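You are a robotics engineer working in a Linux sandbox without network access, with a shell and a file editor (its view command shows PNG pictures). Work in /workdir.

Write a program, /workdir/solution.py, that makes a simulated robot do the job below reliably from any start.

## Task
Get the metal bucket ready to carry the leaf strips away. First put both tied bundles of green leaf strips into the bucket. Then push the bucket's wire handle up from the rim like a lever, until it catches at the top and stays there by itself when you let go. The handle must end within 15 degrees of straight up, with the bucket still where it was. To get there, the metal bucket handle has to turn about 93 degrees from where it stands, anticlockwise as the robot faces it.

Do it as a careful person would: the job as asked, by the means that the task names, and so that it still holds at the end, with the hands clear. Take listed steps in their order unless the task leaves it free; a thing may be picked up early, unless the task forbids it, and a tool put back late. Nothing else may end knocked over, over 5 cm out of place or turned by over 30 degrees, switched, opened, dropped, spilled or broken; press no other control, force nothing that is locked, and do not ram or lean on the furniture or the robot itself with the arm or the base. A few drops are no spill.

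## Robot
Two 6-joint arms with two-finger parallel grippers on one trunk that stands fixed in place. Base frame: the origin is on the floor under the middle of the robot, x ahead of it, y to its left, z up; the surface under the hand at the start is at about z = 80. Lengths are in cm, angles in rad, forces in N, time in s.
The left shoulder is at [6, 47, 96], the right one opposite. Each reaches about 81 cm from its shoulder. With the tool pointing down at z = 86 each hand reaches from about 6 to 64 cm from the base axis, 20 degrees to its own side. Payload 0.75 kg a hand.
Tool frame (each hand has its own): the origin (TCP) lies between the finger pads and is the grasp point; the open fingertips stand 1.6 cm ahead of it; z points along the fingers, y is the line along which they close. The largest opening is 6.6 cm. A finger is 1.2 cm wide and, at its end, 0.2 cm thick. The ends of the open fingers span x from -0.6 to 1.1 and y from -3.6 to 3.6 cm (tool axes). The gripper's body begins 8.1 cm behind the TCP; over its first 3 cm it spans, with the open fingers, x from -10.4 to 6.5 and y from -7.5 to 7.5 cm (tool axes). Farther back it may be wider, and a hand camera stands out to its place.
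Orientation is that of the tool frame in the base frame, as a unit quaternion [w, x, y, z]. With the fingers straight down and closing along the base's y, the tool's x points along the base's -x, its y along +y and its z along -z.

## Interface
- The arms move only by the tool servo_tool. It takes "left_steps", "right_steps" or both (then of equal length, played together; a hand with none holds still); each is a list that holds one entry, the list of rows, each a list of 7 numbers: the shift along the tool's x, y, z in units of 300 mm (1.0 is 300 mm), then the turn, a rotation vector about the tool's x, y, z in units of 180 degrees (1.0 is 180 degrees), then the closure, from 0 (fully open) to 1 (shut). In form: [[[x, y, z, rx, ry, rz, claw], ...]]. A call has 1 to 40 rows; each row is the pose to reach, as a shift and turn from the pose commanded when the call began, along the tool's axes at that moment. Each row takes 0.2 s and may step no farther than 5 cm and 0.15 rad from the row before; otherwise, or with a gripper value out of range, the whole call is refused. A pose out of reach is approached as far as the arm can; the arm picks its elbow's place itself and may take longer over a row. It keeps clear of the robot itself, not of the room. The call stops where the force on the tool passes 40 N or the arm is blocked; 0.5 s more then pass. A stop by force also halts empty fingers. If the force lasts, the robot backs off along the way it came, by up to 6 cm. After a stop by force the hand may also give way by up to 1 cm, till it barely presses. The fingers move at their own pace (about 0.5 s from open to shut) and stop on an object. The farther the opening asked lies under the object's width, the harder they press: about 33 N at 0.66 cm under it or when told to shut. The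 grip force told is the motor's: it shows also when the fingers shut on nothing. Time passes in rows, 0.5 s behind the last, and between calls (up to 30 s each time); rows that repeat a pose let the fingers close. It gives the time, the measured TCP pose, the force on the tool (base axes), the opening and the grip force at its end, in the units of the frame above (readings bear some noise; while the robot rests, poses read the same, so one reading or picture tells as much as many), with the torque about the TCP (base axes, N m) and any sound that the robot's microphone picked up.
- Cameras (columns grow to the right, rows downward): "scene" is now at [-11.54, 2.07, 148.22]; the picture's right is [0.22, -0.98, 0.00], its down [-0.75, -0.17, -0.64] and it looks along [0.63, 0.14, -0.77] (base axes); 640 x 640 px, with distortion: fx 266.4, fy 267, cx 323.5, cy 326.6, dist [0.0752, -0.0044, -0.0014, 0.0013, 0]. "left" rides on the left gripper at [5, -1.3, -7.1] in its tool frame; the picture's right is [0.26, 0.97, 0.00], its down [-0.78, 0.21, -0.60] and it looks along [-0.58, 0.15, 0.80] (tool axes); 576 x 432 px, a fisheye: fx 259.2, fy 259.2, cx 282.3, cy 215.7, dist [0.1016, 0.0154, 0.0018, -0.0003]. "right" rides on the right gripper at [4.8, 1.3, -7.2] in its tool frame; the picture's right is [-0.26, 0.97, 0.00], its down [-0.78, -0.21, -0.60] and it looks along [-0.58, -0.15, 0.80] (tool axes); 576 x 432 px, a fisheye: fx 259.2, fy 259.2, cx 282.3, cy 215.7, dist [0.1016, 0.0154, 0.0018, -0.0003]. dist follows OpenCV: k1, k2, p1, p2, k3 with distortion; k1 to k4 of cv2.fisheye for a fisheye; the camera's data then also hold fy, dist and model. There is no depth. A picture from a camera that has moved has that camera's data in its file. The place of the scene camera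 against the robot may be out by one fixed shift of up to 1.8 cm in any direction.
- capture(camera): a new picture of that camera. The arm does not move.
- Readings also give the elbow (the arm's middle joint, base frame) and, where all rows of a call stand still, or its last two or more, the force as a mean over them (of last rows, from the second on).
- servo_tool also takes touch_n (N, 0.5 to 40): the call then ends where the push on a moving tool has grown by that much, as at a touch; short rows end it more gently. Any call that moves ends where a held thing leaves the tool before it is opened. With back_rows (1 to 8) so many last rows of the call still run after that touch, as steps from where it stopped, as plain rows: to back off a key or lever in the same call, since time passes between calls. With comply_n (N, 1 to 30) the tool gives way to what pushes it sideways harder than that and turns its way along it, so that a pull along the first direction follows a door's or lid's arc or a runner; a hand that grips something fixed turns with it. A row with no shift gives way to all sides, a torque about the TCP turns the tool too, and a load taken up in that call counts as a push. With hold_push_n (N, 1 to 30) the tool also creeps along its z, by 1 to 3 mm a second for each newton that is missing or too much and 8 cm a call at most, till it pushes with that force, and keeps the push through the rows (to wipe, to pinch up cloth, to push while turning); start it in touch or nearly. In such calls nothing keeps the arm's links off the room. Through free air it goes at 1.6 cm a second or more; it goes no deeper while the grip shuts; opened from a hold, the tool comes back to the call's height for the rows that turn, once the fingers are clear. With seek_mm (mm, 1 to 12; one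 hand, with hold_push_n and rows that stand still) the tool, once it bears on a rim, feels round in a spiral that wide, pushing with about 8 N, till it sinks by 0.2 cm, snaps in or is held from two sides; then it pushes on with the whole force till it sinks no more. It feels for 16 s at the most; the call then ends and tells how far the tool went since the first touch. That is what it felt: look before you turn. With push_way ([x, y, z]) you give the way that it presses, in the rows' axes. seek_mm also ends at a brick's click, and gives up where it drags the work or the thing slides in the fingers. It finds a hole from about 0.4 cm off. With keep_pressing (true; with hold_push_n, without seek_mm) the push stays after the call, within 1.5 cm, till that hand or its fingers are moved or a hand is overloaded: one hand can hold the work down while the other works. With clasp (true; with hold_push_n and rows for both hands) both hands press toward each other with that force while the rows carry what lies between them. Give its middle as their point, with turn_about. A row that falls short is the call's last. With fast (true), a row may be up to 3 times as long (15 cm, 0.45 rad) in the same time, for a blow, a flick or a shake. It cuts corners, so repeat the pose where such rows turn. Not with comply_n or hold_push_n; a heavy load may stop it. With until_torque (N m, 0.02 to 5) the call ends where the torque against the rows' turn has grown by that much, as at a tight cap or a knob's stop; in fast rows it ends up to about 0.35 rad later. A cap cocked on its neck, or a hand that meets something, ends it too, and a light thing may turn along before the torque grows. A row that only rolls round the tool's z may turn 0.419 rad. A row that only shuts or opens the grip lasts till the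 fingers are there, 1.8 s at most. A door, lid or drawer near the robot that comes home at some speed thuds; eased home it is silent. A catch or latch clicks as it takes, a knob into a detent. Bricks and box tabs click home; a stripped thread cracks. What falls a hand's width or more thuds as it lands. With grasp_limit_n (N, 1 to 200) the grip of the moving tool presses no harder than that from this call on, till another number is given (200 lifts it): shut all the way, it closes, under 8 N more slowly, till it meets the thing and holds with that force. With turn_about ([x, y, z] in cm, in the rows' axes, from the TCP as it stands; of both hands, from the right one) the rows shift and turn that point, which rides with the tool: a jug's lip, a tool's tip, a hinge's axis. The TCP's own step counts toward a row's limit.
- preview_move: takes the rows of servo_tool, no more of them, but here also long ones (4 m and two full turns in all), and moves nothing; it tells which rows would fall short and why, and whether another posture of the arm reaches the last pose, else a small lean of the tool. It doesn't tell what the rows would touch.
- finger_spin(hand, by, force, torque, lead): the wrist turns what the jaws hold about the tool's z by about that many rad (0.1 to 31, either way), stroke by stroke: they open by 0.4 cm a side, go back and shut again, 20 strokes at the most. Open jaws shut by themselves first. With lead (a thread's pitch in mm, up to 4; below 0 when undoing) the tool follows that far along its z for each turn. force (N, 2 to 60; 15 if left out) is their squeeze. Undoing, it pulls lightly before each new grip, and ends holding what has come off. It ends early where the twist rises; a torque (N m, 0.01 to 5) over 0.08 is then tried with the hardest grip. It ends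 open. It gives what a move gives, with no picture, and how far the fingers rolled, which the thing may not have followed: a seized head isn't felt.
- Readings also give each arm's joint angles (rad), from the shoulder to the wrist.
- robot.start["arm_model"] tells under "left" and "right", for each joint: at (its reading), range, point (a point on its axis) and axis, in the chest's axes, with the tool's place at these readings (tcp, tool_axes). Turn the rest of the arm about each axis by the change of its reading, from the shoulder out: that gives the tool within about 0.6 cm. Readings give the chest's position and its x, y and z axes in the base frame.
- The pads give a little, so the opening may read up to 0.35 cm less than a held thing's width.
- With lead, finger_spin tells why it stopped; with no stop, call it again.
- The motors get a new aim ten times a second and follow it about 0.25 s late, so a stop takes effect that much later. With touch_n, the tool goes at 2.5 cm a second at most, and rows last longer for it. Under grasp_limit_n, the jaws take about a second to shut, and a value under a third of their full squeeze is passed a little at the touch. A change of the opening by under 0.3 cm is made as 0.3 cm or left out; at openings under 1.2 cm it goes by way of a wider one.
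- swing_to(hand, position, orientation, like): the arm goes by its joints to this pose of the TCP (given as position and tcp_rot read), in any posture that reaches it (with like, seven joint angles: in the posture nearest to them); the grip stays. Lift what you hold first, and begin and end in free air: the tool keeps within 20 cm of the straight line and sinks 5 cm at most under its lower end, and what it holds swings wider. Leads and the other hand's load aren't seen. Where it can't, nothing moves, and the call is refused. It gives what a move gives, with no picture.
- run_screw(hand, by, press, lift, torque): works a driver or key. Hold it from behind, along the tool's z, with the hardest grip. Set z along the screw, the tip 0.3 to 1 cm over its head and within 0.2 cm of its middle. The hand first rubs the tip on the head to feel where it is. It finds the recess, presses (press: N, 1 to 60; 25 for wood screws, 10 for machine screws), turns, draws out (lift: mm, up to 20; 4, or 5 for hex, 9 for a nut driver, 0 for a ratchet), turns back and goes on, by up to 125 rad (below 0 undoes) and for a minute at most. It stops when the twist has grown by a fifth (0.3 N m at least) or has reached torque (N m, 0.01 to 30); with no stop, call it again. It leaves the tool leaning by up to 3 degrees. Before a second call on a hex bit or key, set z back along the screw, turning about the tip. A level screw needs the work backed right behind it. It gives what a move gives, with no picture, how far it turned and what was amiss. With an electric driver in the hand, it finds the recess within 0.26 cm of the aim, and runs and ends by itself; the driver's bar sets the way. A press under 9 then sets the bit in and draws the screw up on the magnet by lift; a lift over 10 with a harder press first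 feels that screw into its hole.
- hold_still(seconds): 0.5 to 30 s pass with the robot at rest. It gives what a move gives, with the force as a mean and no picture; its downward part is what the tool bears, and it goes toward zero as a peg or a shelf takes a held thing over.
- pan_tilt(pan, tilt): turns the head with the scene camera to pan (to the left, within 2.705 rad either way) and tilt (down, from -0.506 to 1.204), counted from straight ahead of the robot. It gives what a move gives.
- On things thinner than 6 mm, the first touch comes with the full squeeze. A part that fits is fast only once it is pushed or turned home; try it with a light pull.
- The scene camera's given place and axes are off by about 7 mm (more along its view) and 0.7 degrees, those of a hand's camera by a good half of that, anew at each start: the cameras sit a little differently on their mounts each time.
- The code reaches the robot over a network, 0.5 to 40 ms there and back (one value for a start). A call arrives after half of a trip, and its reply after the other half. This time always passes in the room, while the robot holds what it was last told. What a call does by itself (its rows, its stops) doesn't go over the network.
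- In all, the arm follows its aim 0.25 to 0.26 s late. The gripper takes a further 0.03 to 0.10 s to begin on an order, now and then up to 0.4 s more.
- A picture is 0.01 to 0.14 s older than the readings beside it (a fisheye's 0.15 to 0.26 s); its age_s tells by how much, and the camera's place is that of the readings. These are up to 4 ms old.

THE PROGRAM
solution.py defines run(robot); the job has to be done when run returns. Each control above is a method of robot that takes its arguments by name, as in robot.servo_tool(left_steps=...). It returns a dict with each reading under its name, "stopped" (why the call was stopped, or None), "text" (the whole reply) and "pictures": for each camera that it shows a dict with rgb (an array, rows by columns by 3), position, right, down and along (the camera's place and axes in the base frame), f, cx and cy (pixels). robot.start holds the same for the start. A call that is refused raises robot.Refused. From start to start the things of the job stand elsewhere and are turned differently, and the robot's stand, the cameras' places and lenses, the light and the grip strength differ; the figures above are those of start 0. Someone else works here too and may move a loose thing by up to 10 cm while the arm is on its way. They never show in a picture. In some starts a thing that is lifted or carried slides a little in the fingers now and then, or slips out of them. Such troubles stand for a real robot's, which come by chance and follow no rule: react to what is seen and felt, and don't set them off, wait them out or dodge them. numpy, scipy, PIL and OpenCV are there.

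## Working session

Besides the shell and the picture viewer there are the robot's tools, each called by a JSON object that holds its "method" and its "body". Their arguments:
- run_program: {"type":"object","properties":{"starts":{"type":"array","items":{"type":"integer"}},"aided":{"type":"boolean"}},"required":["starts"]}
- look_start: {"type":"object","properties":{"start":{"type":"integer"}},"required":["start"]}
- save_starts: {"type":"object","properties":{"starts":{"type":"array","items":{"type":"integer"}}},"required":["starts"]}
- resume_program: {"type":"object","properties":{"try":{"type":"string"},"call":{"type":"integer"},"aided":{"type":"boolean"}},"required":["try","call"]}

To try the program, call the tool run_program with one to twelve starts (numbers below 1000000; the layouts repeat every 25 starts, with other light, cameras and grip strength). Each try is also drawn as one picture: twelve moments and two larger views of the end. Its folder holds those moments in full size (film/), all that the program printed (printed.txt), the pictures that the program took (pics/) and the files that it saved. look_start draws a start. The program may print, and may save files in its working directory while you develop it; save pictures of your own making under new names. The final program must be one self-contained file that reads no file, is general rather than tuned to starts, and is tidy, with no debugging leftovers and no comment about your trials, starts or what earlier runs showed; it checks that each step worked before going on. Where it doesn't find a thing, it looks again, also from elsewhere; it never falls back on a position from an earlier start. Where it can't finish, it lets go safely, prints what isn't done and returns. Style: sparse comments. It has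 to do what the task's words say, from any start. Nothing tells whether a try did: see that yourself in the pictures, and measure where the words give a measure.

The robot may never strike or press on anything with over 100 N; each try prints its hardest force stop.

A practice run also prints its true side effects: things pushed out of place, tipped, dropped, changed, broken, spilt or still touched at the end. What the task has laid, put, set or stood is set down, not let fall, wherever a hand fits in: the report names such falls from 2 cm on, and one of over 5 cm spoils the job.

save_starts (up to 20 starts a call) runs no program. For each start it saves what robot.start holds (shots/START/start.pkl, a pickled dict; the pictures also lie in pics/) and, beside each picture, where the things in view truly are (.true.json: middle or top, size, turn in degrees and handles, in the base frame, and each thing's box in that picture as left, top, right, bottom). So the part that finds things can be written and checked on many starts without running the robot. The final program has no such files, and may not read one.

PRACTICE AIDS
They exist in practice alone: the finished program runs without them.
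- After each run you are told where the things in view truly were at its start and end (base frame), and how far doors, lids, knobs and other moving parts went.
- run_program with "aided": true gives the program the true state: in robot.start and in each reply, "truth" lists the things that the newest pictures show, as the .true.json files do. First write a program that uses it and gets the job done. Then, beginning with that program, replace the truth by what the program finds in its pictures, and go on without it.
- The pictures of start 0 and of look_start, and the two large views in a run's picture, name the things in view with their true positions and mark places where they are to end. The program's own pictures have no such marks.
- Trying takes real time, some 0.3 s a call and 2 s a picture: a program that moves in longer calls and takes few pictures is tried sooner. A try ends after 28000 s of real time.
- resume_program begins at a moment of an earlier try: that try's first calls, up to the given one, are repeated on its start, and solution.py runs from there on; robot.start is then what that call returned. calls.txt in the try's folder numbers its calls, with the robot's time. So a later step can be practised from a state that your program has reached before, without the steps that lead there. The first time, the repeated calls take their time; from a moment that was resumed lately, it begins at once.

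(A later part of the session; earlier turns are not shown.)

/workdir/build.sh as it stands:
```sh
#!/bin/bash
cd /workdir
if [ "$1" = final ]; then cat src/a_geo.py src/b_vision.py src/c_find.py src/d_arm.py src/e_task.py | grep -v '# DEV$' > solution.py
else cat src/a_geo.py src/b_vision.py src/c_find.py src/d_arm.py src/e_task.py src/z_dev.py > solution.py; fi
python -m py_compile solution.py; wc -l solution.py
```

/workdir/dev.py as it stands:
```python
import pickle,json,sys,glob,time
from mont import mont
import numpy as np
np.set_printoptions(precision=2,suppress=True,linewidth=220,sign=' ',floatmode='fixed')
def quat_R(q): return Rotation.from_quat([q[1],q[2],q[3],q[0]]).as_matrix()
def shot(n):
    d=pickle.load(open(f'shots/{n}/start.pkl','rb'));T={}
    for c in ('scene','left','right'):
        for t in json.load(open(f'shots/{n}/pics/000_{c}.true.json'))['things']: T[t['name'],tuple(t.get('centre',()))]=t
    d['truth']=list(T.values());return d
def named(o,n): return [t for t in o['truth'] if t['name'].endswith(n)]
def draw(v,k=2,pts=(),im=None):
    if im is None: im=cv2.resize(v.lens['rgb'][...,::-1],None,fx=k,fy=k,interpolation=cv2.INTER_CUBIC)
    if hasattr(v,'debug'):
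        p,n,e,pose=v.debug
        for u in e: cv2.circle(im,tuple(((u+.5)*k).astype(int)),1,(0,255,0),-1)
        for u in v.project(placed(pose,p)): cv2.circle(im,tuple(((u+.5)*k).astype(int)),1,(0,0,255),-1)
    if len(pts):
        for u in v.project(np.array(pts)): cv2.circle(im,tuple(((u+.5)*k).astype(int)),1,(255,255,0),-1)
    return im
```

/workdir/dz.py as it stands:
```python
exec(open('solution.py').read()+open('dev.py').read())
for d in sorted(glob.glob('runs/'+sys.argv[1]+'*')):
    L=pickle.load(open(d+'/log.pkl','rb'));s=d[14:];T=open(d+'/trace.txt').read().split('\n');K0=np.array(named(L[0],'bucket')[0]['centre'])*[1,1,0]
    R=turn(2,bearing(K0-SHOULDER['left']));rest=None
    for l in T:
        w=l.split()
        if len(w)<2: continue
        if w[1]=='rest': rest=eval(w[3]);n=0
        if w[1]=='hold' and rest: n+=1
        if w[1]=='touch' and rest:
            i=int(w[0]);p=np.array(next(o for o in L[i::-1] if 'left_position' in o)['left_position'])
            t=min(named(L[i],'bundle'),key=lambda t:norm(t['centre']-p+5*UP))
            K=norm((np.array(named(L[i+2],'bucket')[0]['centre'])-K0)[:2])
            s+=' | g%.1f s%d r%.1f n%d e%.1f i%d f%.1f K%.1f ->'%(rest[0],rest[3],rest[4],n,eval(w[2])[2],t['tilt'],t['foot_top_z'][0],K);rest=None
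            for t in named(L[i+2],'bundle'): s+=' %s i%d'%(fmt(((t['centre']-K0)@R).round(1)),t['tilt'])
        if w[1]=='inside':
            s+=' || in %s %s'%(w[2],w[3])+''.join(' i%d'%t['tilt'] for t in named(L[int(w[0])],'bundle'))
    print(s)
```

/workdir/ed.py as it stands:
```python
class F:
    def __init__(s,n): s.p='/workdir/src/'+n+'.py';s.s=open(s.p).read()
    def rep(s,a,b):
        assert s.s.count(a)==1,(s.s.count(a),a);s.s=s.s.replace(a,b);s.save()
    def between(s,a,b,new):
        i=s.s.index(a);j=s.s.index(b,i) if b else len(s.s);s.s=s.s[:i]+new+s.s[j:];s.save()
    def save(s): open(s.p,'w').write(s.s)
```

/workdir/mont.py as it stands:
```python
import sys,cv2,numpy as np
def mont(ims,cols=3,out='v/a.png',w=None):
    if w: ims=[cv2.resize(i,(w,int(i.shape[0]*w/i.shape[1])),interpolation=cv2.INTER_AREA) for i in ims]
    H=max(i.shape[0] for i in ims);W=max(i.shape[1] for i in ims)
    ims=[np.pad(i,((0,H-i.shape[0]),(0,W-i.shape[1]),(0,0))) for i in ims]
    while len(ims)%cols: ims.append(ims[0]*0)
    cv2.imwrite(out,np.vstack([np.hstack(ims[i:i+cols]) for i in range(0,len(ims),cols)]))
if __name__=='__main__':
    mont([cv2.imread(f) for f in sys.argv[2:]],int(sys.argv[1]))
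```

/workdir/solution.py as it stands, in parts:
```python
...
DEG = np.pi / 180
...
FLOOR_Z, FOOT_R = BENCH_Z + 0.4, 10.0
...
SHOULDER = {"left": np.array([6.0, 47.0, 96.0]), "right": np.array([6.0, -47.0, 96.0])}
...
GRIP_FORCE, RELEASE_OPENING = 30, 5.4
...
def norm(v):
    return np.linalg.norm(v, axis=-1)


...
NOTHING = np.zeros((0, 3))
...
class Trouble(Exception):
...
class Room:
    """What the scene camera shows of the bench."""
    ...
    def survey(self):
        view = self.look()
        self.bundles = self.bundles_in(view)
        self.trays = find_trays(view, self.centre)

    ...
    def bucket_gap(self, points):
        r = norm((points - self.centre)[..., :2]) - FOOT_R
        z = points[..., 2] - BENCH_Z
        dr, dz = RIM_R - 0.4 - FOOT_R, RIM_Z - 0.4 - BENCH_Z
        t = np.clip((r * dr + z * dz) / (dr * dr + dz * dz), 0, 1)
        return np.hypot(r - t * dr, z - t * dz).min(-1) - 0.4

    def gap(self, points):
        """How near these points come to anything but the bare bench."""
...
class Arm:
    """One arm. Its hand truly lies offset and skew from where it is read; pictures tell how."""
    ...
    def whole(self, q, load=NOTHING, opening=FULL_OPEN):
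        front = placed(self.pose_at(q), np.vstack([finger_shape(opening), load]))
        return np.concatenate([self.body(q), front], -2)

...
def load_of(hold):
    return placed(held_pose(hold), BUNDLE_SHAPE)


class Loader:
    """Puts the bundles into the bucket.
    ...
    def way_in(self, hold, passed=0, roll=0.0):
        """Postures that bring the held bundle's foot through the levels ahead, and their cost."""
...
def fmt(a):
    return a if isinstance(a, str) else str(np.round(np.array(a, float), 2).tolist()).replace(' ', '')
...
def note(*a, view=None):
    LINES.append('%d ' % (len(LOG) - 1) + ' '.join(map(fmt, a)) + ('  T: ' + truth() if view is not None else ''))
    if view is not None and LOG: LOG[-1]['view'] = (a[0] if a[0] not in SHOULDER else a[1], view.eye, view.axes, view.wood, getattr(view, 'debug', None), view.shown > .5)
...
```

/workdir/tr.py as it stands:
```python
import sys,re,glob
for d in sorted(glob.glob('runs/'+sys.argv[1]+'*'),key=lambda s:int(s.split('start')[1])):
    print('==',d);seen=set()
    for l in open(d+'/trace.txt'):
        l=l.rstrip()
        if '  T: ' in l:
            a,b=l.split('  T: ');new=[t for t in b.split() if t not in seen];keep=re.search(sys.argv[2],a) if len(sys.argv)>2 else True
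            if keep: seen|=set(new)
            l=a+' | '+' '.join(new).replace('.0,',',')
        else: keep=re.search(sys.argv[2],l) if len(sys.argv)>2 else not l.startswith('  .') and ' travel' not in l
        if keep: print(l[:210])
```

{"method": "run_program", "body": {"starts": [304,312,314,315,316,317,318,319,320,321,324], "aided": true}}

```text
start 304: the program ran to its end; ended at 149 s after 87 calls; force stops 0; side effects: none; picture: runs/035_start304/film.png
truly, at the start (base frame, cm): fresh strip bundle middle [44.3, 35.5, 81.3], turned 28.0 degrees; metal bucket middle [41.0, -7.0, 93.0], turned 0.0 degrees; fresh strip bundle middle [44.3, 19.7, 81.3], turned 170.0 degrees; metal bucket handle middle [41.0, -16.3, 103.5], turned to 93.0 degrees (shut 93.0, open -93.0)
truly, at the end (base frame, cm): fresh strip bundle middle [47.4, -9.4, 88.2], turned 134.0 degrees; metal bucket middle [41.0, -6.8, 93.0], turned 0.0 degrees; fresh strip bundle middle [43.2, -13.6, 88.2], turned -70.0 degrees; metal bucket handle middle [41.0, -7.2, 113.3], turned to 2.1 degrees (shut 93.0, open -93.0)
truly, parts that move: metal bucket handle turns from 93 (shut) to -93 (open) degrees: 93 at the start, 2.1 to 93 on the way, 2.1 at the end; left bench drawer slides from 0 (shut) to 320 (open) mm: 0 at the start, 0 to 0 on the way, 0 at the end; part of a fresh leaf strip turns from 0 (shut) to 45 (open) degrees: 0 at the start, 0 to 0 on the way, 0 at the end; part of a fresh leaf strip turns from 0 (shut) to 45 (open) degrees: 0 at the start, 0 to 0 on the way, 0 at the end; part of a fresh leaf strip turns from 0 (shut) to 45 (open) degrees: 0 at the start, 0 to 0 on the way, 0 at the end; part of a fresh leaf strip turns from 0 (shut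) to 45 (open) degrees: -0 at the start, -0 to -0 on the way, -0 at the end; part of a fresh leaf strip turns from 0 (shut) to 45 (open) degrees: -0 at the start, -0 to -0 on the way, -0 at the end; part of a fresh leaf strip turns from 0 (shut) to 45 (open) degrees: -3.2 at the start, -3.2 to -3.2 on the way, -3.2 at the end
Done: both bundles are in the bucket and its handle stands upright.

start 312: the program ran to its end; ended at 205 s after 127 calls; force stops 0; side effects: none; picture: runs/035_start312/film.png
truly, at the start (base frame, cm): fresh strip bundle middle [47.2, 33.3, 81.3], turned -16.0 degrees; metal bucket middle [46.0, -2.0, 93.0], turned 0.0 degrees; fresh strip bundle middle [41.7, 23.0, 81.3], turned -170.0 degrees; metal bucket handle middle [46.0, -11.3, 103.5], turned to 93.0 degrees (shut 93.0, open -93.0)
truly, at the end (base frame, cm): fresh strip bundle middle [52.1, -4.6, 88.1], turned 142.0 degrees; metal bucket middle [46.2, -1.8, 93.0], turned 1.0 degrees; fresh strip bundle middle [47.2, -8.8, 88.2], turned -57.0 degrees; metal bucket handle middle [46.2, -1.4, 113.3], turned to -2.4 degrees (shut 93.0, open -93.0)
truly, parts that move: metal bucket handle turns from 93 (shut) to -93 (open) degrees: 93 at the start, -2.4 to 93 on the way, -2.4 at the end; left bench drawer slides from 0 (shut) to 320 (open) mm: 0 at the start, 0 to 0 on the way, 0 at the end; part of a fresh leaf strip turns from 0 (shut) to 45 (open) degrees: 3.2 at the start, 3.2 to 3.2 on the way, 3.2 at the end; part of a fresh leaf strip turns from 0 (shut) to 45 (open) degrees: -0 at the start, -0 to -0 on the way, -0 at the end; part of a fresh leaf strip turns from 0 (shut) to 45 (open) degrees: -0 at the start, -0 to -0 on the way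, -0 at the end; part of a fresh leaf strip turns from 0 (shut) to 45 (open) degrees: 0 at the start, 0 to 0 on the way, 0 at the end; part of a fresh leaf strip turns from 0 (shut) to 45 (open) degrees: 0 at the start, 0 to 0 on the way, 0 at the end; part of a fresh leaf strip turns from 0 (shut) to 45 (open) degrees: 0 at the start, 0 to 0 on the way, 0 at the end
Setback: a bundle shifted in the fingers
Done: both bundles are in the bucket and its handle stands upright.

start 314: the program ran to its end; ended at 156 s after 93 calls; force stops 0; side effects: none; picture: runs/035_start314/film.png
truly, at the start (base frame, cm): fresh strip bundle middle [38.8, 31.1, 81.3], turned 174.0 degrees; metal bucket middle [41.0, -12.0, 93.0], turned 0.0 degrees; fresh strip bundle middle [42.9, 12.6, 81.3], turned -174.0 degrees; metal bucket handle middle [41.0, -21.3, 103.5], turned to 93.0 degrees (shut 93.0, open -93.0); part of a fresh leaf strip middle [57.2, -42.3, 80.4], turned to -3.8 degrees (shut 0.0, open 45.0)
truly, at the end (base frame, cm): fresh strip bundle middle [43.1, -11.0, 81.7], turned -47.0 degrees; metal bucket middle [41.0, -12.0, 93.0], turned 0.0 degrees; fresh strip bundle middle [39.1, -14.7, 81.7], turned -33.0 degrees; metal bucket handle middle [41.0, -12.2, 113.3], turned to 1.6 degrees (shut 93.0, open -93.0); part of a fresh leaf strip middle [57.2, -42.3, 80.4], turned to -3.8 degrees (shut 0.0, open 45.0)
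truly, parts that move: metal bucket handle turns from 93 (shut) to -93 (open) degrees: 93 at the start, 1.6 to 93 on the way, 1.6 at the end; part of a fresh leaf strip turns from 0 (shut) to 45 (open) degrees: -3.8 at the start, -3.8 to -3.8 on the way, -3.8 at the end; left bench drawer slides from 0 (shut) to 320 (open) mm: 0 at the start, 0 to 0 on the way, 0 at the end; part of a fresh leaf strip turns from 0 (shut) to 45 (open) degrees: 0 at the start, 0 to 0 on the way, 0 at the end; part of a fresh leaf strip turns from 0 (shut) to 45 (open) degrees: 0 at the start, 0 to 0 on the way, 0 at the end; part of a fresh leaf strip turns from 0 (shut) to 45 (open) degrees: 0 at the start, 0 to 0 on the way, 0 at the end; part of a fresh leaf strip turns from 0 (shut) to 45 (open) degrees: 0 at the start, 0 to 0 on the way, 0 at the end; part of a fresh leaf strip turns from 0 (shut) to 45 (open) degrees: 0 at the start, 0 to 0 on the way, 0 at the end
Done: both bundles are in the bucket and its handle stands upright.

start 315: the program ran to its end; ended at 203 s after 117 calls; force stops 0; side effects: none; picture: runs/035_start315/film.png
truly, at the start (base frame, cm): fresh strip bundle middle [37.3, 29.0, 81.3], turned 10.0 degrees; metal bucket middle [41.0, -2.0, 93.0], turned 0.0 degrees; fresh strip bundle middle [40.4, 17.6, 81.3], turned 12.0 degrees; metal bucket handle middle [41.0, -11.3, 103.5], turned to 93.0 degrees (shut 93.0, open -93.0)
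truly, at the end (base frame, cm): fresh strip bundle middle [47.8, -4.3, 88.3], turned 139.0 degrees; metal bucket middle [41.1, -1.8, 93.0], turned 0.0 degrees; fresh strip bundle middle [42.6, -9.0, 88.3], turned 114.0 degrees; metal bucket handle middle [41.1, -1.8, 113.3], turned to -0.0 degrees (shut 93.0, open -93.0)
truly, parts that move: metal bucket handle turns from 93 (shut) to -93 (open) degrees: 93 at the start, -0 to 93 on the way, -0 at the end; left bench drawer slides from 0 (shut) to 320 (open) mm: 0 at the start, 0 to 0 on the way, 0 at the end; middle bench drawer slides from 0 (shut) to 320 (open) mm: 0 at the start, 0 to 0 on the way, 0 at the end; part of a fresh leaf strip turns from 0 (shut) to 45 (open) degrees: 0 at the start, 0 to 0 on the way, 0 at the end; part of a fresh leaf strip turns from 0 (shut) to 45 (open) degrees: 0 at the start, 0 to 0 on the way, 0 at the end; part of a fresh leaf strip turns from 0 (shut) to 45 (open) degrees: 0 at the start, 0 to 0 on the way, 0 at the end; part of a fresh leaf strip turns from 0 (shut) to 45 (open) degrees: -0 at the start, -0 to -0 on the way, -0 at the end; part of a fresh leaf strip turns from 0 (shut) to 45 (open) degrees: -3.2 at the start, -3.2 to -3.2 on the way, -3.2 at the end
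Done: both bundles are in the bucket and its handle stands upright.

start 316: the program ran to its end; ended at 170 s after 108 calls; force stops 0; side effects: none; picture: runs/035_start316/film.png
truly, at the start (base frame, cm): fresh strip bundle middle [28.9, 46.2, 81.3], turned 11.0 degrees; metal bucket middle [36.0, 3.0, 93.0], turned 0.0 degrees; fresh strip bundle middle [35.1, 24.4, 81.3], turned 20.0 degrees; metal bucket handle middle [36.0, -6.3, 103.5], turned to 93.0 degrees (shut 93.0, open -93.0); leaf trimming middle [54.0, -43.5, 80.2], turned 25.0 degrees; cabbage seedling middle [58.8, 42.8, 86.5], turned 0.0 degrees
truly, at the end (base frame, cm): fresh strip bundle middle [41.2, -0.4, 88.0], turned -48.0 degrees; metal bucket middle [36.1, 3.2, 93.0], turned 0.0 degrees; fresh strip bundle middle [36.0, -3.8, 88.3], turned -68.0 degrees; metal bucket handle middle [36.1, 3.7, 113.3], turned to -3.1 degrees (shut 93.0, open -93.0); leaf trimming middle [54.0, -43.5, 80.2], turned 25.0 degrees
truly, parts that move: metal bucket handle turns from 93 (shut) to -93 (open) degrees: 93 at the start, -3.1 to 93 on the way, -3.1 at the end; left bench drawer slides from 0 (shut) to 320 (open) mm: 0 at the start, 0 to 0 on the way, 0 at the end; part of a fresh leaf strip turns from 0 (shut) to 45 (open) degrees: 3.8 at the start, 3.8 to 3.8 on the way, 3.8 at the end; part of a fresh leaf strip turns from 0 (shut) to 45 (open) degrees: 3.7 at the start, 3.7 to 3.7 on the way, 3.7 at the end; part of a fresh leaf strip turns from 0 (shut) to 45 (open) degrees: 3.2 at the start, 3.2 to 3.2 on the way, 3.2 at the end; part of a fresh leaf strip turns from 0 (shut) to 45 (open) degrees: -0 at the start, -0 to -0 on the way, -0 at the end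; part of a fresh leaf strip turns from 0 (shut) to 45 (open) degrees: -0 at the start, -0 to -0 on the way, -0 at the end; part of a fresh leaf strip turns from 0 (shut) to 45 (open) degrees: 0 at the start, 0 to 0 on the way, 0 at the end
Done: both bundles are in the bucket and its handle stands upright.

start 317: the program ran to its end; ended at 178 s after 107 calls; force stops 0; side effects: none; picture: runs/035_start317/film.png
truly, at the start (base frame, cm): fresh strip bundle middle [43.0, 39.9, 81.3], turned 113.0 degrees; metal bucket middle [36.0, 3.0, 93.0], turned 0.0 degrees; fresh strip bundle middle [38.4, 24.7, 81.3], turned -152.0 degrees; metal bucket handle middle [36.0, -6.3, 103.5], turned to 93.0 degrees (shut 93.0, open -93.0); leaf trimming middle [54.0, -43.5, 80.2], turned 25.0 degrees; cabbage seedling middle [58.8, 42.8, 86.5], turned 0.0 degrees
truly, at the end (base frame, cm): fresh strip bundle middle [42.7, 0.0, 88.3], turned -50.0 degrees; metal bucket middle [36.1, 3.2, 93.0], turned 0.0 degrees; fresh strip bundle middle [37.8, -3.8, 88.3], turned -69.0 degrees; metal bucket handle middle [36.0, 3.4, 113.3], turned to -1.1 degrees (shut 93.0, open -93.0); leaf trimming middle [54.0, -43.5, 80.2], turned 25.0 degrees; cabbage seedling middle [58.8, 42.8, 86.5], turned 0.0 degrees
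truly, parts that move: metal bucket handle turns from 93 (shut) to -93 (open) degrees: 93 at the start, -1.1 to 93 on the way, -1.1 at the end; left bench drawer slides from 0 (shut) to 320 (open) mm: 0 at the start, 0 to 0 on the way, 0 at the end; part of a fresh leaf strip turns from 0 (shut) to 45 (open) degrees: 3.8 at the start, 3.8 to 3.8 on the way, 3.8 at the end; part of a fresh leaf strip turns from 0 (shut) to 45 (open) degrees: 3.7 at the start, 3.7 to 3.7 on the way, 3.7 at the end; part of a fresh leaf strip turns from 0 (shut) to 45 (open) degrees: 3.2 at the start, 3.2 to 3.2 on the way, 3.2 at the end; part of a fresh leaf strip turns from 0 (shut) to 45 (open) degrees: -0 at the start, -0 to -0 on the way, -0 at the end; part of a fresh leaf strip turns from 0 (shut) to 45 (open) degrees: 2.5 at the start, 2.5 to 2.5 on the way, 2.5 at the end; part of a fresh leaf strip turns from 0 (shut) to 45 (open) degrees: -0 at the start, -0 to -0 on the way, -0 at the end
Done: both bundles are in the bucket and its handle stands upright.

start 318: the program ran to its end; ended at 151 s after 88 calls; force stops 0; side effects: none; picture: runs/035_start318/film.png
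truly, at the start (base frame, cm): fresh strip bundle middle [41.4, 35.4, 81.3], turned -62.0 degrees; metal bucket middle [41.0, -2.0, 93.0], turned 0.0 degrees; fresh strip bundle middle [45.8, 19.3, 81.3], turned 166.0 degrees; metal bucket handle middle [41.0, -11.3, 103.5], turned to 93.0 degrees (shut 93.0, open -93.0)
truly, at the end (base frame, cm): fresh strip bundle middle [48.1, -4.7, 88.4], turned 139.0 degrees; metal bucket middle [41.1, -1.7, 93.0], turned 0.0 degrees; fresh strip bundle middle [42.4, -7.8, 87.9], turned -59.0 degrees; metal bucket handle middle [41.1, -0.6, 113.2], turned to -6.7 degrees (shut 93.0, open -93.0)
truly, parts that move: metal bucket handle turns from 93 (shut) to -93 (open) degrees: 93 at the start, -6.7 to 93 on the way, -6.7 at the end; left bench drawer slides from 0 (shut) to 320 (open) mm: 0 at the start, 0 to 0 on the way, 0 at the end; part of a fresh leaf strip turns from 0 (shut) to 45 (open) degrees: -0 at the start, -0 to -0 on the way, -0 at the end; part of a fresh leaf strip turns from 0 (shut) to 45 (open) degrees: -0 at the start, -0 to -0 on the way, -0 at the end; part of a fresh leaf strip turns from 0 (shut) to 45 (open) degrees: 0 at the start, 0 to 0 on the way, 0 at the end; part of a fresh leaf strip turns from 0 (shut) to 45 (open) degrees: 0 at the start, 0 to 0 on the way, 0 at the end; part of a fresh leaf strip turns from 0 (shut) to 45 (open) degrees: 0 at the start, 0 to 0 on the way, 0 at the end; part of a fresh leaf strip turns from 0 (shut) to 45 (open) degrees: -0 at the start, -0 to -0 on the way, -0 at the end
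Done: both bundles are in the bucket and its handle stands upright.

start 319: the program ran to its end; ended at 149 s after 89 calls; force stops 0; side effects: none; picture: runs/035_start319/film.png
truly, at the start (base frame, cm): fresh strip bundle middle [42.8, 41.3, 81.3], turned -54.0 degrees; metal bucket middle [36.0, 3.0, 93.0], turned 0.0 degrees; fresh strip bundle middle [29.9, 28.5, 81.3], turned -80.0 degrees; metal bucket handle middle [36.0, -6.3, 103.5], turned to 93.0 degrees (shut 93.0, open -93.0); leaf trimming middle [54.0, -43.5, 80.2], turned 25.0 degrees; cabbage seedling middle [58.8, 42.8, 86.5], turned 0.0 degrees
truly, at the end (base frame, cm): fresh strip bundle middle [41.9, -1.2, 88.3], turned 130.0 degrees; metal bucket middle [35.9, 3.1, 93.0], turned -1.0 degrees; fresh strip bundle middle [36.0, -4.1, 88.3], turned 109.0 degrees; metal bucket handle middle [35.9, 2.7, 113.3], turned to 2.0 degrees (shut 93.0, open -93.0); leaf trimming middle [54.0, -43.5, 80.2], turned 25.0 degrees; cabbage seedling middle [58.8, 42.8, 86.5], turned 0.0 degrees
truly, parts that move: metal bucket handle turns from 93 (shut) to -93 (open) degrees: 93 at the start, 2 to 93 on the way, 2 at the end; left bench drawer slides from 0 (shut) to 320 (open) mm: 0 at the start, 0 to 0 on the way, 0 at the end; part of a fresh leaf strip turns from 0 (shut) to 45 (open) degrees: 3.8 at the start, 3.8 to 3.8 on the way, 3.8 at the end; part of a fresh leaf strip turns from 0 (shut) to 45 (open) degrees: 3.7 at the start, 3.7 to 3.7 on the way, 3.7 at the end; part of a fresh leaf strip turns from 0 (shut) to 45 (open) degrees: 3.2 at the start, 3.2 to 3.2 on the way, 3.2 at the end; part of a fresh leaf strip turns from 0 (shut) to 45 (open) degrees: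 -0 at the start, -0 to -0 on the way, -0 at the end; part of a fresh leaf strip turns from 0 (shut) to 45 (open) degrees: -0 at the start, -0 to -0 on the way, -0 at the end; part of a fresh leaf strip turns from 0 (shut) to 45 (open) degrees: 0 at the start, 0 to 0 on the way, 0 at the end
Done: both bundles are in the bucket and its handle stands upright.

start 320: the program ran to its end; ended at 195 s after 118 calls; force stops 0; side effects: none; picture: runs/035_start320/film.png
truly, at the start (base frame, cm): fresh strip bundle middle [36.5, 43.3, 81.3], turned 140.0 degrees; metal bucket middle [41.0, -2.0, 93.0], turned 0.0 degrees; fresh strip bundle middle [37.7, 23.8, 81.3], turned 177.0 degrees; metal bucket handle middle [41.0, -11.3, 103.5], turned to 93.0 degrees (shut 93.0, open -93.0)
truly, at the end (base frame, cm): fresh strip bundle middle [47.9, -4.7, 88.3], turned -36.0 degrees; metal bucket middle [41.2, -1.7, 93.0], turned 0.0 degrees; fresh strip bundle middle [41.4, -6.4, 88.4], turned -111.0 degrees; metal bucket handle middle [41.2, -1.8, 113.3], turned to 0.7 degrees (shut 93.0, open -93.0)
truly, parts that move: metal bucket handle turns from 93 (shut) to -93 (open) degrees: 93 at the start, 0.7 to 93 on the way, 0.7 at the end; left bench drawer slides from 0 (shut) to 320 (open) mm: 0 at the start, 0 to 0 on the way, 0 at the end; part of a fresh leaf strip turns from 0 (shut) to 45 (open) degrees: -0 at the start, -0 to -0 on the way, -0 at the end; part of a fresh leaf strip turns from 0 (shut) to 45 (open) degrees: -0 at the start, -0 to -0 on the way, -0 at the end; part of a fresh leaf strip turns from 0 (shut) to 45 (open) degrees: 0 at the start, 0 to 0 on the way, 0 at the end; part of a fresh leaf strip turns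 from 0 (shut) to 45 (open) degrees: 0 at the start, 0 to 0 on the way, 0 at the end; part of a fresh leaf strip turns from 0 (shut) to 45 (open) degrees: 0 at the start, 0 to 0 on the way, 0 at the end; part of a fresh leaf strip turns from 0 (shut) to 45 (open) degrees: -0 at the start, -0 to -0 on the way, -0 at the end
Done: both bundles are in the bucket and its handle stands upright.

start 321: the program ran to its end; ended at 152 s after 87 calls; force stops 0; side effects: none; picture: runs/035_start321/film.png
truly, at the start (base frame, cm): fresh strip bundle middle [35.7, 37.1, 81.3], turned -53.0 degrees; metal bucket middle [41.0, -2.0, 93.0], turned 0.0 degrees; fresh strip bundle middle [39.4, 22.1, 81.3], turned 28.0 degrees; metal bucket handle middle [41.0, -11.3, 103.5], turned to 93.0 degrees (shut 93.0, open -93.0)
truly, at the end (base frame, cm): fresh strip bundle middle [46.7, -4.9, 88.1], turned 134.0 degrees; metal bucket middle [41.0, -1.8, 93.0], turned 0.0 degrees; fresh strip bundle middle [42.5, -9.0, 88.3], turned 111.0 degrees; metal bucket handle middle [41.0, -1.9, 113.3], turned to 0.6 degrees (shut 93.0, open -93.0)
truly, parts that move: metal bucket handle turns from 93 (shut) to -93 (open) degrees: 93 at the start, 0.6 to 93 on the way, 0.6 at the end; left bench drawer slides from 0 (shut) to 320 (open) mm: 0 at the start, 0 to 0 on the way, 0 at the end; part of a fresh leaf strip turns from 0 (shut) to 45 (open) degrees: 0 at the start, 0 to 0 on the way, 0 at the end; part of a fresh leaf strip turns from 0 (shut) to 45 (open) degrees: 0 at the start, 0 to 0 on the way, 0 at the end; part of a fresh leaf strip turns from 0 (shut) to 45 (open) degrees: 0 at the start, 0 to 0 on the way, 0 at the end; part of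 a fresh leaf strip turns from 0 (shut) to 45 (open) degrees: -0 at the start, -0 to -0 on the way, -0 at the end; part of a fresh leaf strip turns from 0 (shut) to 45 (open) degrees: -3.2 at the start, -3.2 to -3.2 on the way, -3.2 at the end; part of a fresh leaf strip turns from 0 (shut) to 45 (open) degrees: 0 at the start, 0 to 0 on the way, 0 at the end
Done: both bundles are in the bucket and its handle stands upright.

start 324: the program ran to its end; ended at 155 s after 93 calls; force stops 0; side effects: none; picture: runs/035_start324/film.png
truly, at the start (base frame, cm): fresh strip bundle middle [40.0, 47.2, 81.3], turned -102.0 degrees; metal bucket middle [46.0, 3.0, 93.0], turned 0.0 degrees; fresh strip bundle middle [40.3, 29.0, 81.3], turned 168.0 degrees; metal bucket handle middle [46.0, -6.3, 103.5], turned to 93.0 degrees (shut 93.0, open -93.0)
truly, at the end (base frame, cm): fresh strip bundle middle [51.9, 0.3, 88.1], turned 138.0 degrees; metal bucket middle [46.1, 3.3, 93.0], turned 0.0 degrees; fresh strip bundle middle [47.0, -3.4, 88.1], turned -54.0 degrees; metal bucket handle middle [46.1, 4.0, 113.3], turned to -4.1 degrees (shut 93.0, open -93.0)
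truly, parts that move: metal bucket handle turns from 93 (shut) to -93 (open) degrees: 93 at the start, -4.1 to 93 on the way, -4.1 at the end; left bench drawer slides from 0 (shut) to 320 (open) mm: 0 at the start, 0 to 0 on the way, 0 at the end; part of a fresh leaf strip turns from 0 (shut) to 45 (open) degrees: -0 at the start, -0 to -0 on the way, -0 at the end; part of a fresh leaf strip turns from 0 (shut) to 45 (open) degrees: 0 at the start, 0 to 0 on the way, 0 at the end; part of a fresh leaf strip turns from 0 (shut) to 45 (open) degrees: 0 at the start, 0 to 0 on the way, 0 at the end; part of a fresh leaf strip turns from 0 (shut) to 45 (open) degrees: 0 at the start, 0 to 0 on the way, 0 at the end; part of a fresh leaf strip turns from 0 (shut) to 45 (open) degrees: -0 at the start, -0 to -0 on the way, -0 at the end; part of a fresh leaf strip turns from 0 (shut) to 45 (open) degrees: -3.2 at the start, -3.2 to -3.2 on the way, -3.2 at the end
Done: both bundles are in the bucket and its handle stands upright.
```

```bash
cd /workdir && rm -rf src_ctx7a && cp -r src src_ctx7a; python dz.py 035_start31[24] | sed 's/\[-[0-9.,-]*81.3\] i0//g'; python tr.py 035_start312 'hold|PRINT|way in|rest|set down' | head -32 | cut -c1-140; ./build.sh final; awk 'length>108 {print FILENAME":"FNR": "$0}' solution.py
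```

```text
312 | g2.2 s81 r4.6 n1 e1.1 i79 f80.4 K0.0 -> [5.9,2.7,88.1] i62  | g2.2 s83 r4.6 n1 e1.1 i79 f80.4 K0.0 -> [5.9,2.7,88.1] i62 [5.9,-3.8,88.2] i66 || in 69.75 [12.37,9.9] i62 i66
314 | g0.5 s71 r10.6 n1 e0.3 i65 f80.4 K0.0 -> [0.8,1.2,81.7] i0  | g0.7 s83 r7.0 n1 e0.6 i74 f80.4 K0.0 -> [0.2,2.3,81.7] i0 [1.4,-3.1,81.7] i0 || in 87.25 [9.19,15.2] i0 i0
== runs/035_start312
3 holds [10.78,6.91,4.93,2.26,7.98,5.74,3.07,2.07]
12 hold [-2.97,0.89,15.0] [-2.99,1.27,15.58] 3.17 | b[47.4,33.1,87.9,-15,1,86.6] K[46,-2,93,0,0,80.0] b[41.7,23,81.3,-170,0,80.0] H93.0
12 way in 36.51 [0.0,3.5,55.0,70.58,5.74,1.41]
12 set down 1.52 [43.5,41.93,20.0]
30 hold [6.06,0.89,40.0] [6.05,1.02,39.34] 3.2 | b[44.5,42.4,88.3,19,1,86.9]
30 way in 2.16 [1.45,6.0,38.0,77.34,4.82,0.82]
32 hold [6.05,1.02,39.34] [6.05,1.07,44.15] 3.2 | b[44.9,28.3,108.4,46,64,102.9]
34 hold [6.05,1.07,44.15] [6.39,1.21,48.2] 3.2 | b[46,15.7,118.3,25,99,110.3]
36 hold [6.39,1.21,48.2] [6.42,1.14,48.68] 3.2 | b[46.7,-0.7,118.7,-41,109,110.7]
37 PRINT Setback: a bundle shifted in the fingers
38 hold [6.42,1.14,48.68] [6.48,1.35,49.69] 3.2 | b[46.7,-0.8,118.7,-41,110,110.7]
38 way in 1.49 [2.21,5.0,32.0,81.69,4.47,0.69]
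40 hold [6.48,1.35,49.69] [6.41,1.31,48.32] 3.2 | b[45.1,0.7,118.3,-39,104,110.2]
43 hold [6.41,1.31,48.32] [6.4,1.21,48.26] 3.2 | b[46.4,-0.1,108.2,-25,94,100.1]
45 hold [6.4,1.21,48.26] [6.38,1.17,47.44] 3.2 | b[49.1,-2.6,100,13,90,92.0]
47 hold [6.38,1.17,47.44] [6.37,1.14,47.83] 3.2 | b[49.9,-3.7,91.6,136,80,83.5]
47 rest 1.53 [2.19,5.0,34.0,81.83,4.63,0.77]
50 hold [6.37,1.14,47.83] [6.41,0.98,49.1] 3.2 | b[50.6,-3.6,88.5,137,79,80.4]
65 hold [0.37,0.78,15.0] [-0.21,1.24,13.36] 3.24 | b[51.8,-4.9,88.1,141,62,80.4] b[41.7,23,88,-170,3,86.3]
65 way in 36.22 [0.0,5.0,60.0,73.36,4.8,1.38]
65 set down 1.48 [40.51,25.94,40.0]
83 hold [5.97,0.65,40.0] [6.03,0.85,43.26] 3.2 | b[41.8,26.5,88.2,-139,1,86.8]
83 way in 1.58 [1.95,6.0,36.0,79.26,4.5,0.74]
85 hold [6.03,0.85,43.26] [6.0,0.87,46.21] 3.17 | b[40.4,25.7,108.9,-138,51,103.8]
87 hold [6.0,0.87,46.21] [6.78,0.92,50.73] 3.17 | b[40.6,14.9,121.7,-167,96,114.3]
89 hold [6.78,0.92,50.73] [6.74,0.92,49.7] 3.17 | b[43.7,-3.4,118.2,121,111,110.2]
92 hold [6.74,0.92,49.7] [6.79,0.9,49.45] 3.17 | b[43.4,-3.6,107.5,128,95,99.4]
94 hold [6.79,0.9,49.45] [6.75,0.95,48.95] 3.17 | b[45.6,-6.8,99.3,127,94,91.2]
96 hold [6.75,0.95,48.95] [6.77,0.85,49.33] 3.17 | b[46.4,-8.1,91,-67,86,82.9]
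96 rest 1.54 [2.24,5.0,34.0,83.33,4.58,0.76]
99 hold [6.77,0.85,49.33] [6.79,0.81,50.1] 3.17 | b[45.8,-7.4,88.5,-62,79,80.4]
1241 solution.py
solution.py:400:                       - cv2.filter2D((green + grey).clip(0, 1) * shown, -1, outer) / np.maximum(seen[1], 0.3)
solution.py:686:             self.play(*self.led(np.stack([np.interp(times, done, joint) for joint in fine.T], -1)), last_claw)
solution.py:729:             paths = self.bend(np.linspace(start, goal, 26) + bulges @ noise[..., 3:] * 0.2 * (1 + abs(goal - start)),
solution.py:730:                               middle, np.linspace(*ends, 26) + bulges @ (noise[..., :3] + spread * UP) * [4, 8, 7])
solution.py:816:         base = placed((room.centre, turn(2, azimuth)), np.c_[out, np.full(len(out), side * ASIDE), -heel[:, 2]])
solution.py:830:             total = options.min(0) + 3 / gap.clip(0.05) ** 2 + 0.5 * (0.25 - joint_room(q)).clip(0) + 2 * stretch(q)
solution.py:871:                         + 1.5 + np.sin(way - bundle[2]) ** 2 + abs(tilts - 10 * DEG) + self.grasps(after)[1].min()
solution.py:940:                     arm.follow(arm.solve(low + shift, axes), pace=0.7, learn=False, start=arm.solve(low, axes))
solution.py:1082:             arm.follow(arm.posture() - [[0, 0.2 * swing, 0.02, 0, 0, 0], [0, swing, 0.045, 0, 0, 0]], pace=2.0)
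```

```bash
cd /workdir && python tr.py 035_start314 'hold|PRINT|way in|rest|set down|grasp|touch|after|align' | cut -c1-130 | sed 's/K\[41,-12[^]]*\]//'
```

```text
== runs/035_start314
3 left align [0.93,-1.02,-0.83] [3.35,-1.09,0.21] 0.7 | b[38.8,31.1,81.3,174,0,80.0]  b[42.9,12.6,81.3,-174,0
3 holds [26.08,18.3,13.96,13.27,19.64,14.15,12.66,12.85]
3 grasp 2.6 [39.0,29.5] 180.0 0.0 15.0 0.0 0.0
9 grasp 1.83 [41.0,23.5] 172.5 6.3 30.0 0.0 0.0
18 hold [6.2,0.76,30.0] [6.17,1.26,33.17] 3.25 | b[39.2,25.9,88.3,175,0,86.9]
18 way in 12.69 [0.46,1.5,36.0,69.17,11.14,0.57]
20 hold [6.17,1.26,33.17] [6.18,1.32,32.34] 3.25 | b[39,15.8,108.3,-144,56,103.4]
22 hold [6.18,1.32,32.34] [6.14,1.34,34.18] 3.25 | b[39.3,5.6,118.3,-144,89,110.4]
24 hold [6.14,1.34,34.18] [6.15,1.4,35.09] 3.25 | b[39.8,-7.2,118.8,133,99,110.7]
27 hold [6.15,1.4,35.09] [6.14,1.39,35.19] 3.25 | b[40.5,-8.8,108.8,-40,89,100.8]
29 hold [6.14,1.39,35.19] [6.14,1.4,35.36] 3.25 | b[44.6,-13.2,100.1,-67,88,92.1]
31 hold [6.14,1.4,35.36] [6.16,1.38,35.07] 3.25 | b[44.8,-13.1,92.2,-50,75,84.2]
31 rest 12.41 [0.47,1.5,36.0,71.07,10.55,0.56]
34 hold [6.16,1.38,35.07] [6.15,1.36,35.57] 3.23 | b[42.9,-10.7,88.3,-51,65,80.4]
35 touch [0.23,-0.09,0.26] | 
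37 after | b[42.4,-12.1,81.7,-48,0,80.4]
40 grasp 0.68 [43.5,11.0] 187.5 6.3 35.0 0.0 0.0
49 hold [6.39,0.94,35.0] [6.53,1.0,45.13] 3.25 | b[42.8,12.8,87.7,-172,1,86.4]
49 way in 10.47 [0.48,3.0,40.0,85.13,5.94,0.45]
51 hold [6.53,1.0,45.13] [6.54,1.0,45.57] 3.25 | b[40.3,14.3,109.1,-146,62,102.7]
53 hold [6.54,1.0,45.57] [6.52,1.03,45.69] 3.25 | b[38.9,5,117.3,-159,87,109.3]
55 hold [6.52,1.03,45.69] [6.55,1.16,45.58] 3.25 | b[37.2,-9.8,118.1,104,104,110.0]
58 hold [6.55,1.16,45.58] [6.56,1.21,45.21] 3.25 | b[38,-11.4,108.5,88,95,100.4]
60 hold [6.56,1.21,45.21] [6.56,1.24,45.39] 3.23 | b[40,-16.3,99.4,98,94,91.3]
62 hold [6.56,1.24,45.39] [6.6,1.26,45.77] 3.23 | b[40.4,-17.2,91.6,-59,82,83.5]
62 rest 8.3 [0.66,2.0,38.0,83.77,7.04,0.53]
65 hold [6.6,1.26,45.77] [6.54,1.24,44.84] 3.23 | b[42.6,-11.8,81.7,-50,0,80.4] b[39.4,-14.7,88.5,-65,74,80.4]
66 touch [0.04,-0.34,0.63] | 
68 after | b[43.1,-11,81.7,-47,0,80.4] b[39.1,-14.8,81.7,-33,0,80.4]
77 right align [-0.69,-0.91,-1.05] [-4.36,-1.08,0.62] 0.72 | 
93 PRINT Done: both bundles are in the bucket and its handle stands upright.
```

```bash
cd /workdir && ./build.sh && cat t22.py
```

```text
1307 solution.py
exec(open('solution.py').read()+open('dev.py').read())
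class Fake:
    def __init__(s,n): s.start=shot(n)
    def capture(s,camera): return s.start
for n in (17,6,4,14):
    r=Fake(n);room=Room(r);room.survey();room.centre=np.r_[named(r.start,'bucket')[0]['centre'][:2],0];arm=Arm(r,room,'left');L=Loader(arm)
    print(n,room.centre,'gap,out,side,pitch,slope,reach,elbow')
    for a,t in ((6,25),(6,30),(6,40),(6,45),(6,60),(4.5,30)):
        t0=time.time();path,c=L.way_in(np.array([a,1.0,t*DEG]));p,ax=arm.pose_at(path[13:])
        up=path[-1]-np.outer(np.linspace(0,0.4,30),[0,1,0.13,0,0,0]);g=room.bucket_gap(arm.whole(up,NOTHING,RELEASE_OPENING))
        if c<30: print(f'  a{a} t{t} c{c:.1f} {fmt(L.info.round(1))} z{p[-1,2]:.1f} up {g[0]:.1f} {g.min():.1f} {time.time()-t0:.1f}s')
```

```bash
cd /workdir && cat > t38.py <<'E'
exec(open('solution.py').read()+open('dev.py').read())
class Fake:
    def __init__(s,n): s.start=shot(n)
    def capture(s,camera): return s.start
r=Fake(14);room=Room(r);room.survey();arm=Arm(r,room,'left');L=Loader(arm)
for K in ((46,-7),(41,-12),(42,-13),(46,-12),(41,-17),(51,-2),(31,-2),(31,8)):
    room.centre=np.r_[K,0.]
    s=f'{K} D{norm((room.centre-SHOULDER["left"])[:2]):.0f}'
    for a,t in ((6.3,30),(6.3,40),(6.3,50),(7,40)):
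        path,c=L.way_in(np.array([a,1.0,t*DEG]))
        s+=f' | a{a} t{t} c{c:.0f} g{L.info[0]:.1f} s{L.info[3]:.0f} r{L.info[4]:.0f}'
    print(s)
E
python t38.py
```

```text
(46, -7) D67 | a6.3 t30 c8 g0.8 s70 r9 | a6.3 t40 c6 g0.8 s80 r6 | a6.3 t50 c4 g1.1 s88 r5 | a7 t40 c3 g1.2 s82 r6
(41, -12) D69 | a6.3 t30 c9 g0.7 s68 r11 | a6.3 t40 c8 g0.7 s80 r7 | a6.3 t50 c7 g0.8 s88 r6 | a7 t40 c6 g0.9 s82 r6
(42, -13) D70 | a6.3 t30 c38 g-0.3 s85 r4 | a6.3 t40 c38 g-0.4 s88 r5 | a6.3 t50 c36 g0.0 s86 r5 | a7 t40 c29 g0.1 s78 r10
(46, -12) D71 | a6.3 t30 c38 g-0.4 s85 r5 | a6.3 t40 c36 g0.0 s86 r5 | a6.3 t50 c36 g0.0 s78 r5 | a7 t40 c36 g0.0 s86 r5
(41, -17) D73 | a6.3 t30 c38 g-0.4 s78 r5 | a6.3 t40 c38 g-0.4 s78 r5 | a6.3 t50 c38 g-0.4 s78 r5 | a7 t40 c38 g-0.4 s78 r4
(51, -2) D67 | a6.3 t30 c8 g0.8 s70 r9 | a6.3 t40 c4 g1.0 s80 r6 | a6.3 t50 c3 g1.3 s88 r5 | a7 t40 c3 g1.2 s82 r5
(31, -2) D55 | a6.3 t30 c3 g1.1 s76 r5 | a6.3 t40 c1 g2.1 s78 r5 | a6.3 t50 c2 g1.6 s78 r5 | a7 t40 c1 g2.2 s78 r5
(31, 8) D46 | a6.3 t30 c2 g1.5 s72 r6 | a6.3 t40 c1 g2.1 s78 r5 | a6.3 t50 c2 g1.6 s78 r5 | a7 t40 c1 g2.2 s78 r5
```

```bash
cd /workdir && PYTHONPATH=. python - <<'E'
from ed import F
e=F('d_arm')
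e.rep('''    def bucket_gap(self, points):
        r = norm((points - self.centre)[..., :2]) - FOOT_R
''','''    def bucket_gap(self, points, wider=0.0):
        r = norm((points - self.centre)[..., :2]) - FOOT_R - wider
''')
e=F('e_task')
e.rep('''        self.laid = self.slipped_in = self.misses = 0
''','''        self.laid = self.slipped_in = self.misses = self.graze = 0
''')
e.rep('''        costs = np.array([self.way_in(hold)[1] for hold in holds])
        note("holds", costs)  # DEV
''','''        # At the very end of its reach, the wrist may have to graze the rim.
        for self.graze in (0.0, 0.7, 1.4, 2.1):
            costs = np.array([self.way_in(hold)[1] for hold in holds])
            note("holds", self.graze, costs)  # DEV
            if costs.min() < 15:
                break
        else:
            raise Trouble("the bucket's floor is out of reach")
''')
e.rep('''            gap[usable] = room.bucket_gap(arm.whole(q[usable], load_of(hold), RELEASE_OPENING))''',
'''            gap[usable] = self.gap_inside(q[usable], load_of(hold))''')
e.rep('''            if (lag > 0.5 or abs(self.hold[2] - tilt) > 5 * DEG
                    or self.room.bucket_gap(arm.whole(deeper, NOTHING, RELEASE_OPENING)) < 0.3):''',
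'''            if lag > 0.5 or abs(self.hold[2] - tilt) > 5 * DEG or self.gap_inside(deeper) < 0.3:''')
e.rep('''    def way_in(self, hold''','''    def gap_inside(self, q, load=NOTHING):
        return self.room.bucket_gap(self.arm.whole(q, load, RELEASE_OPENING), self.graze)

    def way_in(self, hold''')
E
./build.sh; cat > t38.py <<'E'
exec(open('solution.py').read()+open('dev.py').read())
class Fake:
    def __init__(s,n): s.start=shot(n)
    def capture(s,camera): return s.start
r=Fake(14);room=Room(r);room.survey();arm=Arm(r,room,'left');L=Loader(arm)
for K in ((41,-12),(42,-13),(46,-12),(41,-17)):
  for L.graze in (0.7,1.4,2.1,2.8):
    room.centre=np.r_[K,0.]
    s=f'{K} D{norm((room.centre-SHOULDER["left"])[:2]):.0f} graze {L.graze}'
    for a,t in ((6.3,30),(6.3,40)):
        h=np.array([a,1.0,t*DEG]);path,c=L.way_in(h)
        s+=f' | t{t} c{c:.0f} g{L.info[0]:.1f} p{L.info[2]:.0f} s{L.info[3]:.0f} r{L.info[4]:.0f}'
    print(s,fmt((L.gap_inside(path,load_of(h))-L.graze).round(1)[7:]))
E
python t38.py
```

```text
1315 solution.py
(41, -12) D69 graze 0.7 | t30 c7 g0.9 p38 s68 r11 | t40 c6 g0.9 p40 s80 r8 [2.9,3.0,2.1,1.6,1.4,1.4,1.0,0.2]
(41, -12) D69 graze 1.4 | t30 c6 g1.1 p38 s68 r12 | t40 c7 g0.8 p40 s80 r8 [2.8,2.5,1.7,1.2,1.1,1.1,0.9,-0.6]
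(41, -12) D69 graze 2.1 | t30 c7 g0.9 p40 s70 r11 | t40 c6 g1.0 p40 s80 r8 [2.2,1.8,1.3,0.8,0.5,0.5,0.7,-1.1]
(41, -12) D69 graze 2.8 | t30 c7 g1.0 p40 s70 r12 | t40 c5 g1.1 p40 s80 r9 [2.0,1.8,1.0,0.1,-0.3,0.1,0.4,-1.7]
(42, -13) D70 graze 0.7 | t30 c20 g0.3 p36 s66 r13 | t40 c12 g0.5 p36 s76 r11 [2.3,2.2,1.8,1.6,1.1,1.2,0.5,-0.2]
(42, -13) D70 graze 1.4 | t30 c9 g0.8 p38 s68 r12 | t40 c8 g0.7 p40 s80 r9 [1.7,1.7,1.3,1.0,0.8,0.6,0.4,-0.7]
(42, -13) D70 graze 2.1 | t30 c7 g1.0 p38 s68 r13 | t40 c6 g1.0 p38 s78 r10 [1.5,1.7,1.1,0.6,0.2,0.2,0.1,-1.1]
(42, -13) D70 graze 2.8 | t30 c8 g0.8 p40 s70 r13 | t40 c4 g1.2 p38 s78 r10 [1.4,1.5,0.8,-0.1,-0.2,-0.3,-0.4,-1.6]
(46, -12) D71 graze 0.7 | t30 c38 g-0.4 p55 s85 r5 | t40 c36 g0.0 p48 s88 r5 [1.9,2.2,1.8,1.2,0.8,0.3,-0.0,-1.0]
(46, -12) D71 graze 1.4 | t30 c38 g-0.3 p55 s85 r5 | t40 c36 g0.0 p48 s88 r5 [1.7,1.7,1.3,0.8,0.5,0.3,-0.1,-1.8]
(46, -12) D71 graze 2.1 | t30 c13 g0.5 p40 s70 r12 | t40 c15 g0.4 p36 s76 r12 [0.8,0.8,0.5,0.3,0.2,-0.1,-0.5,-1.7]
(46, -12) D71 graze 2.8 | t30 c11 g0.6 p40 s70 r13 | t40 c8 g0.8 p40 s80 r10 [0.7,0.8,0.4,-0.4,-0.2,-0.7,-0.7,-2.0]
(41, -17) D73 graze 0.7 | t30 c36 g0.0 p48 s78 r5 | t40 c36 g0.0 p38 s78 r5 [3.4,2.1,1.0,0.7,-0.1,-0.6,-1.0,-1.1]
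(41, -17) D73 graze 1.4 | t30 c38 g-0.4 p55 s85 r6 | t40 c36 g0.0 p48 s88 r5 [2.7,1.3,0.5,0.5,-0.1,-0.7,-1.3,-1.8]
(41, -17) D73 graze 2.1 | t30 c37 g-0.2 p55 s85 r6 | t40 c36 g0.0 p48 s88 r5 [0.7,0.8,0.5,-0.2,-0.1,-0.7,-1.7,-2.4]
(41, -17) D73 graze 2.8 | t30 c37 g-0.1 p55 s85 r6 | t40 c36 g0.0 p48 s88 r5 [-0.2,-0.1,0.4,-0.4,-0.8,-1.0,-1.9,-3.2]
```

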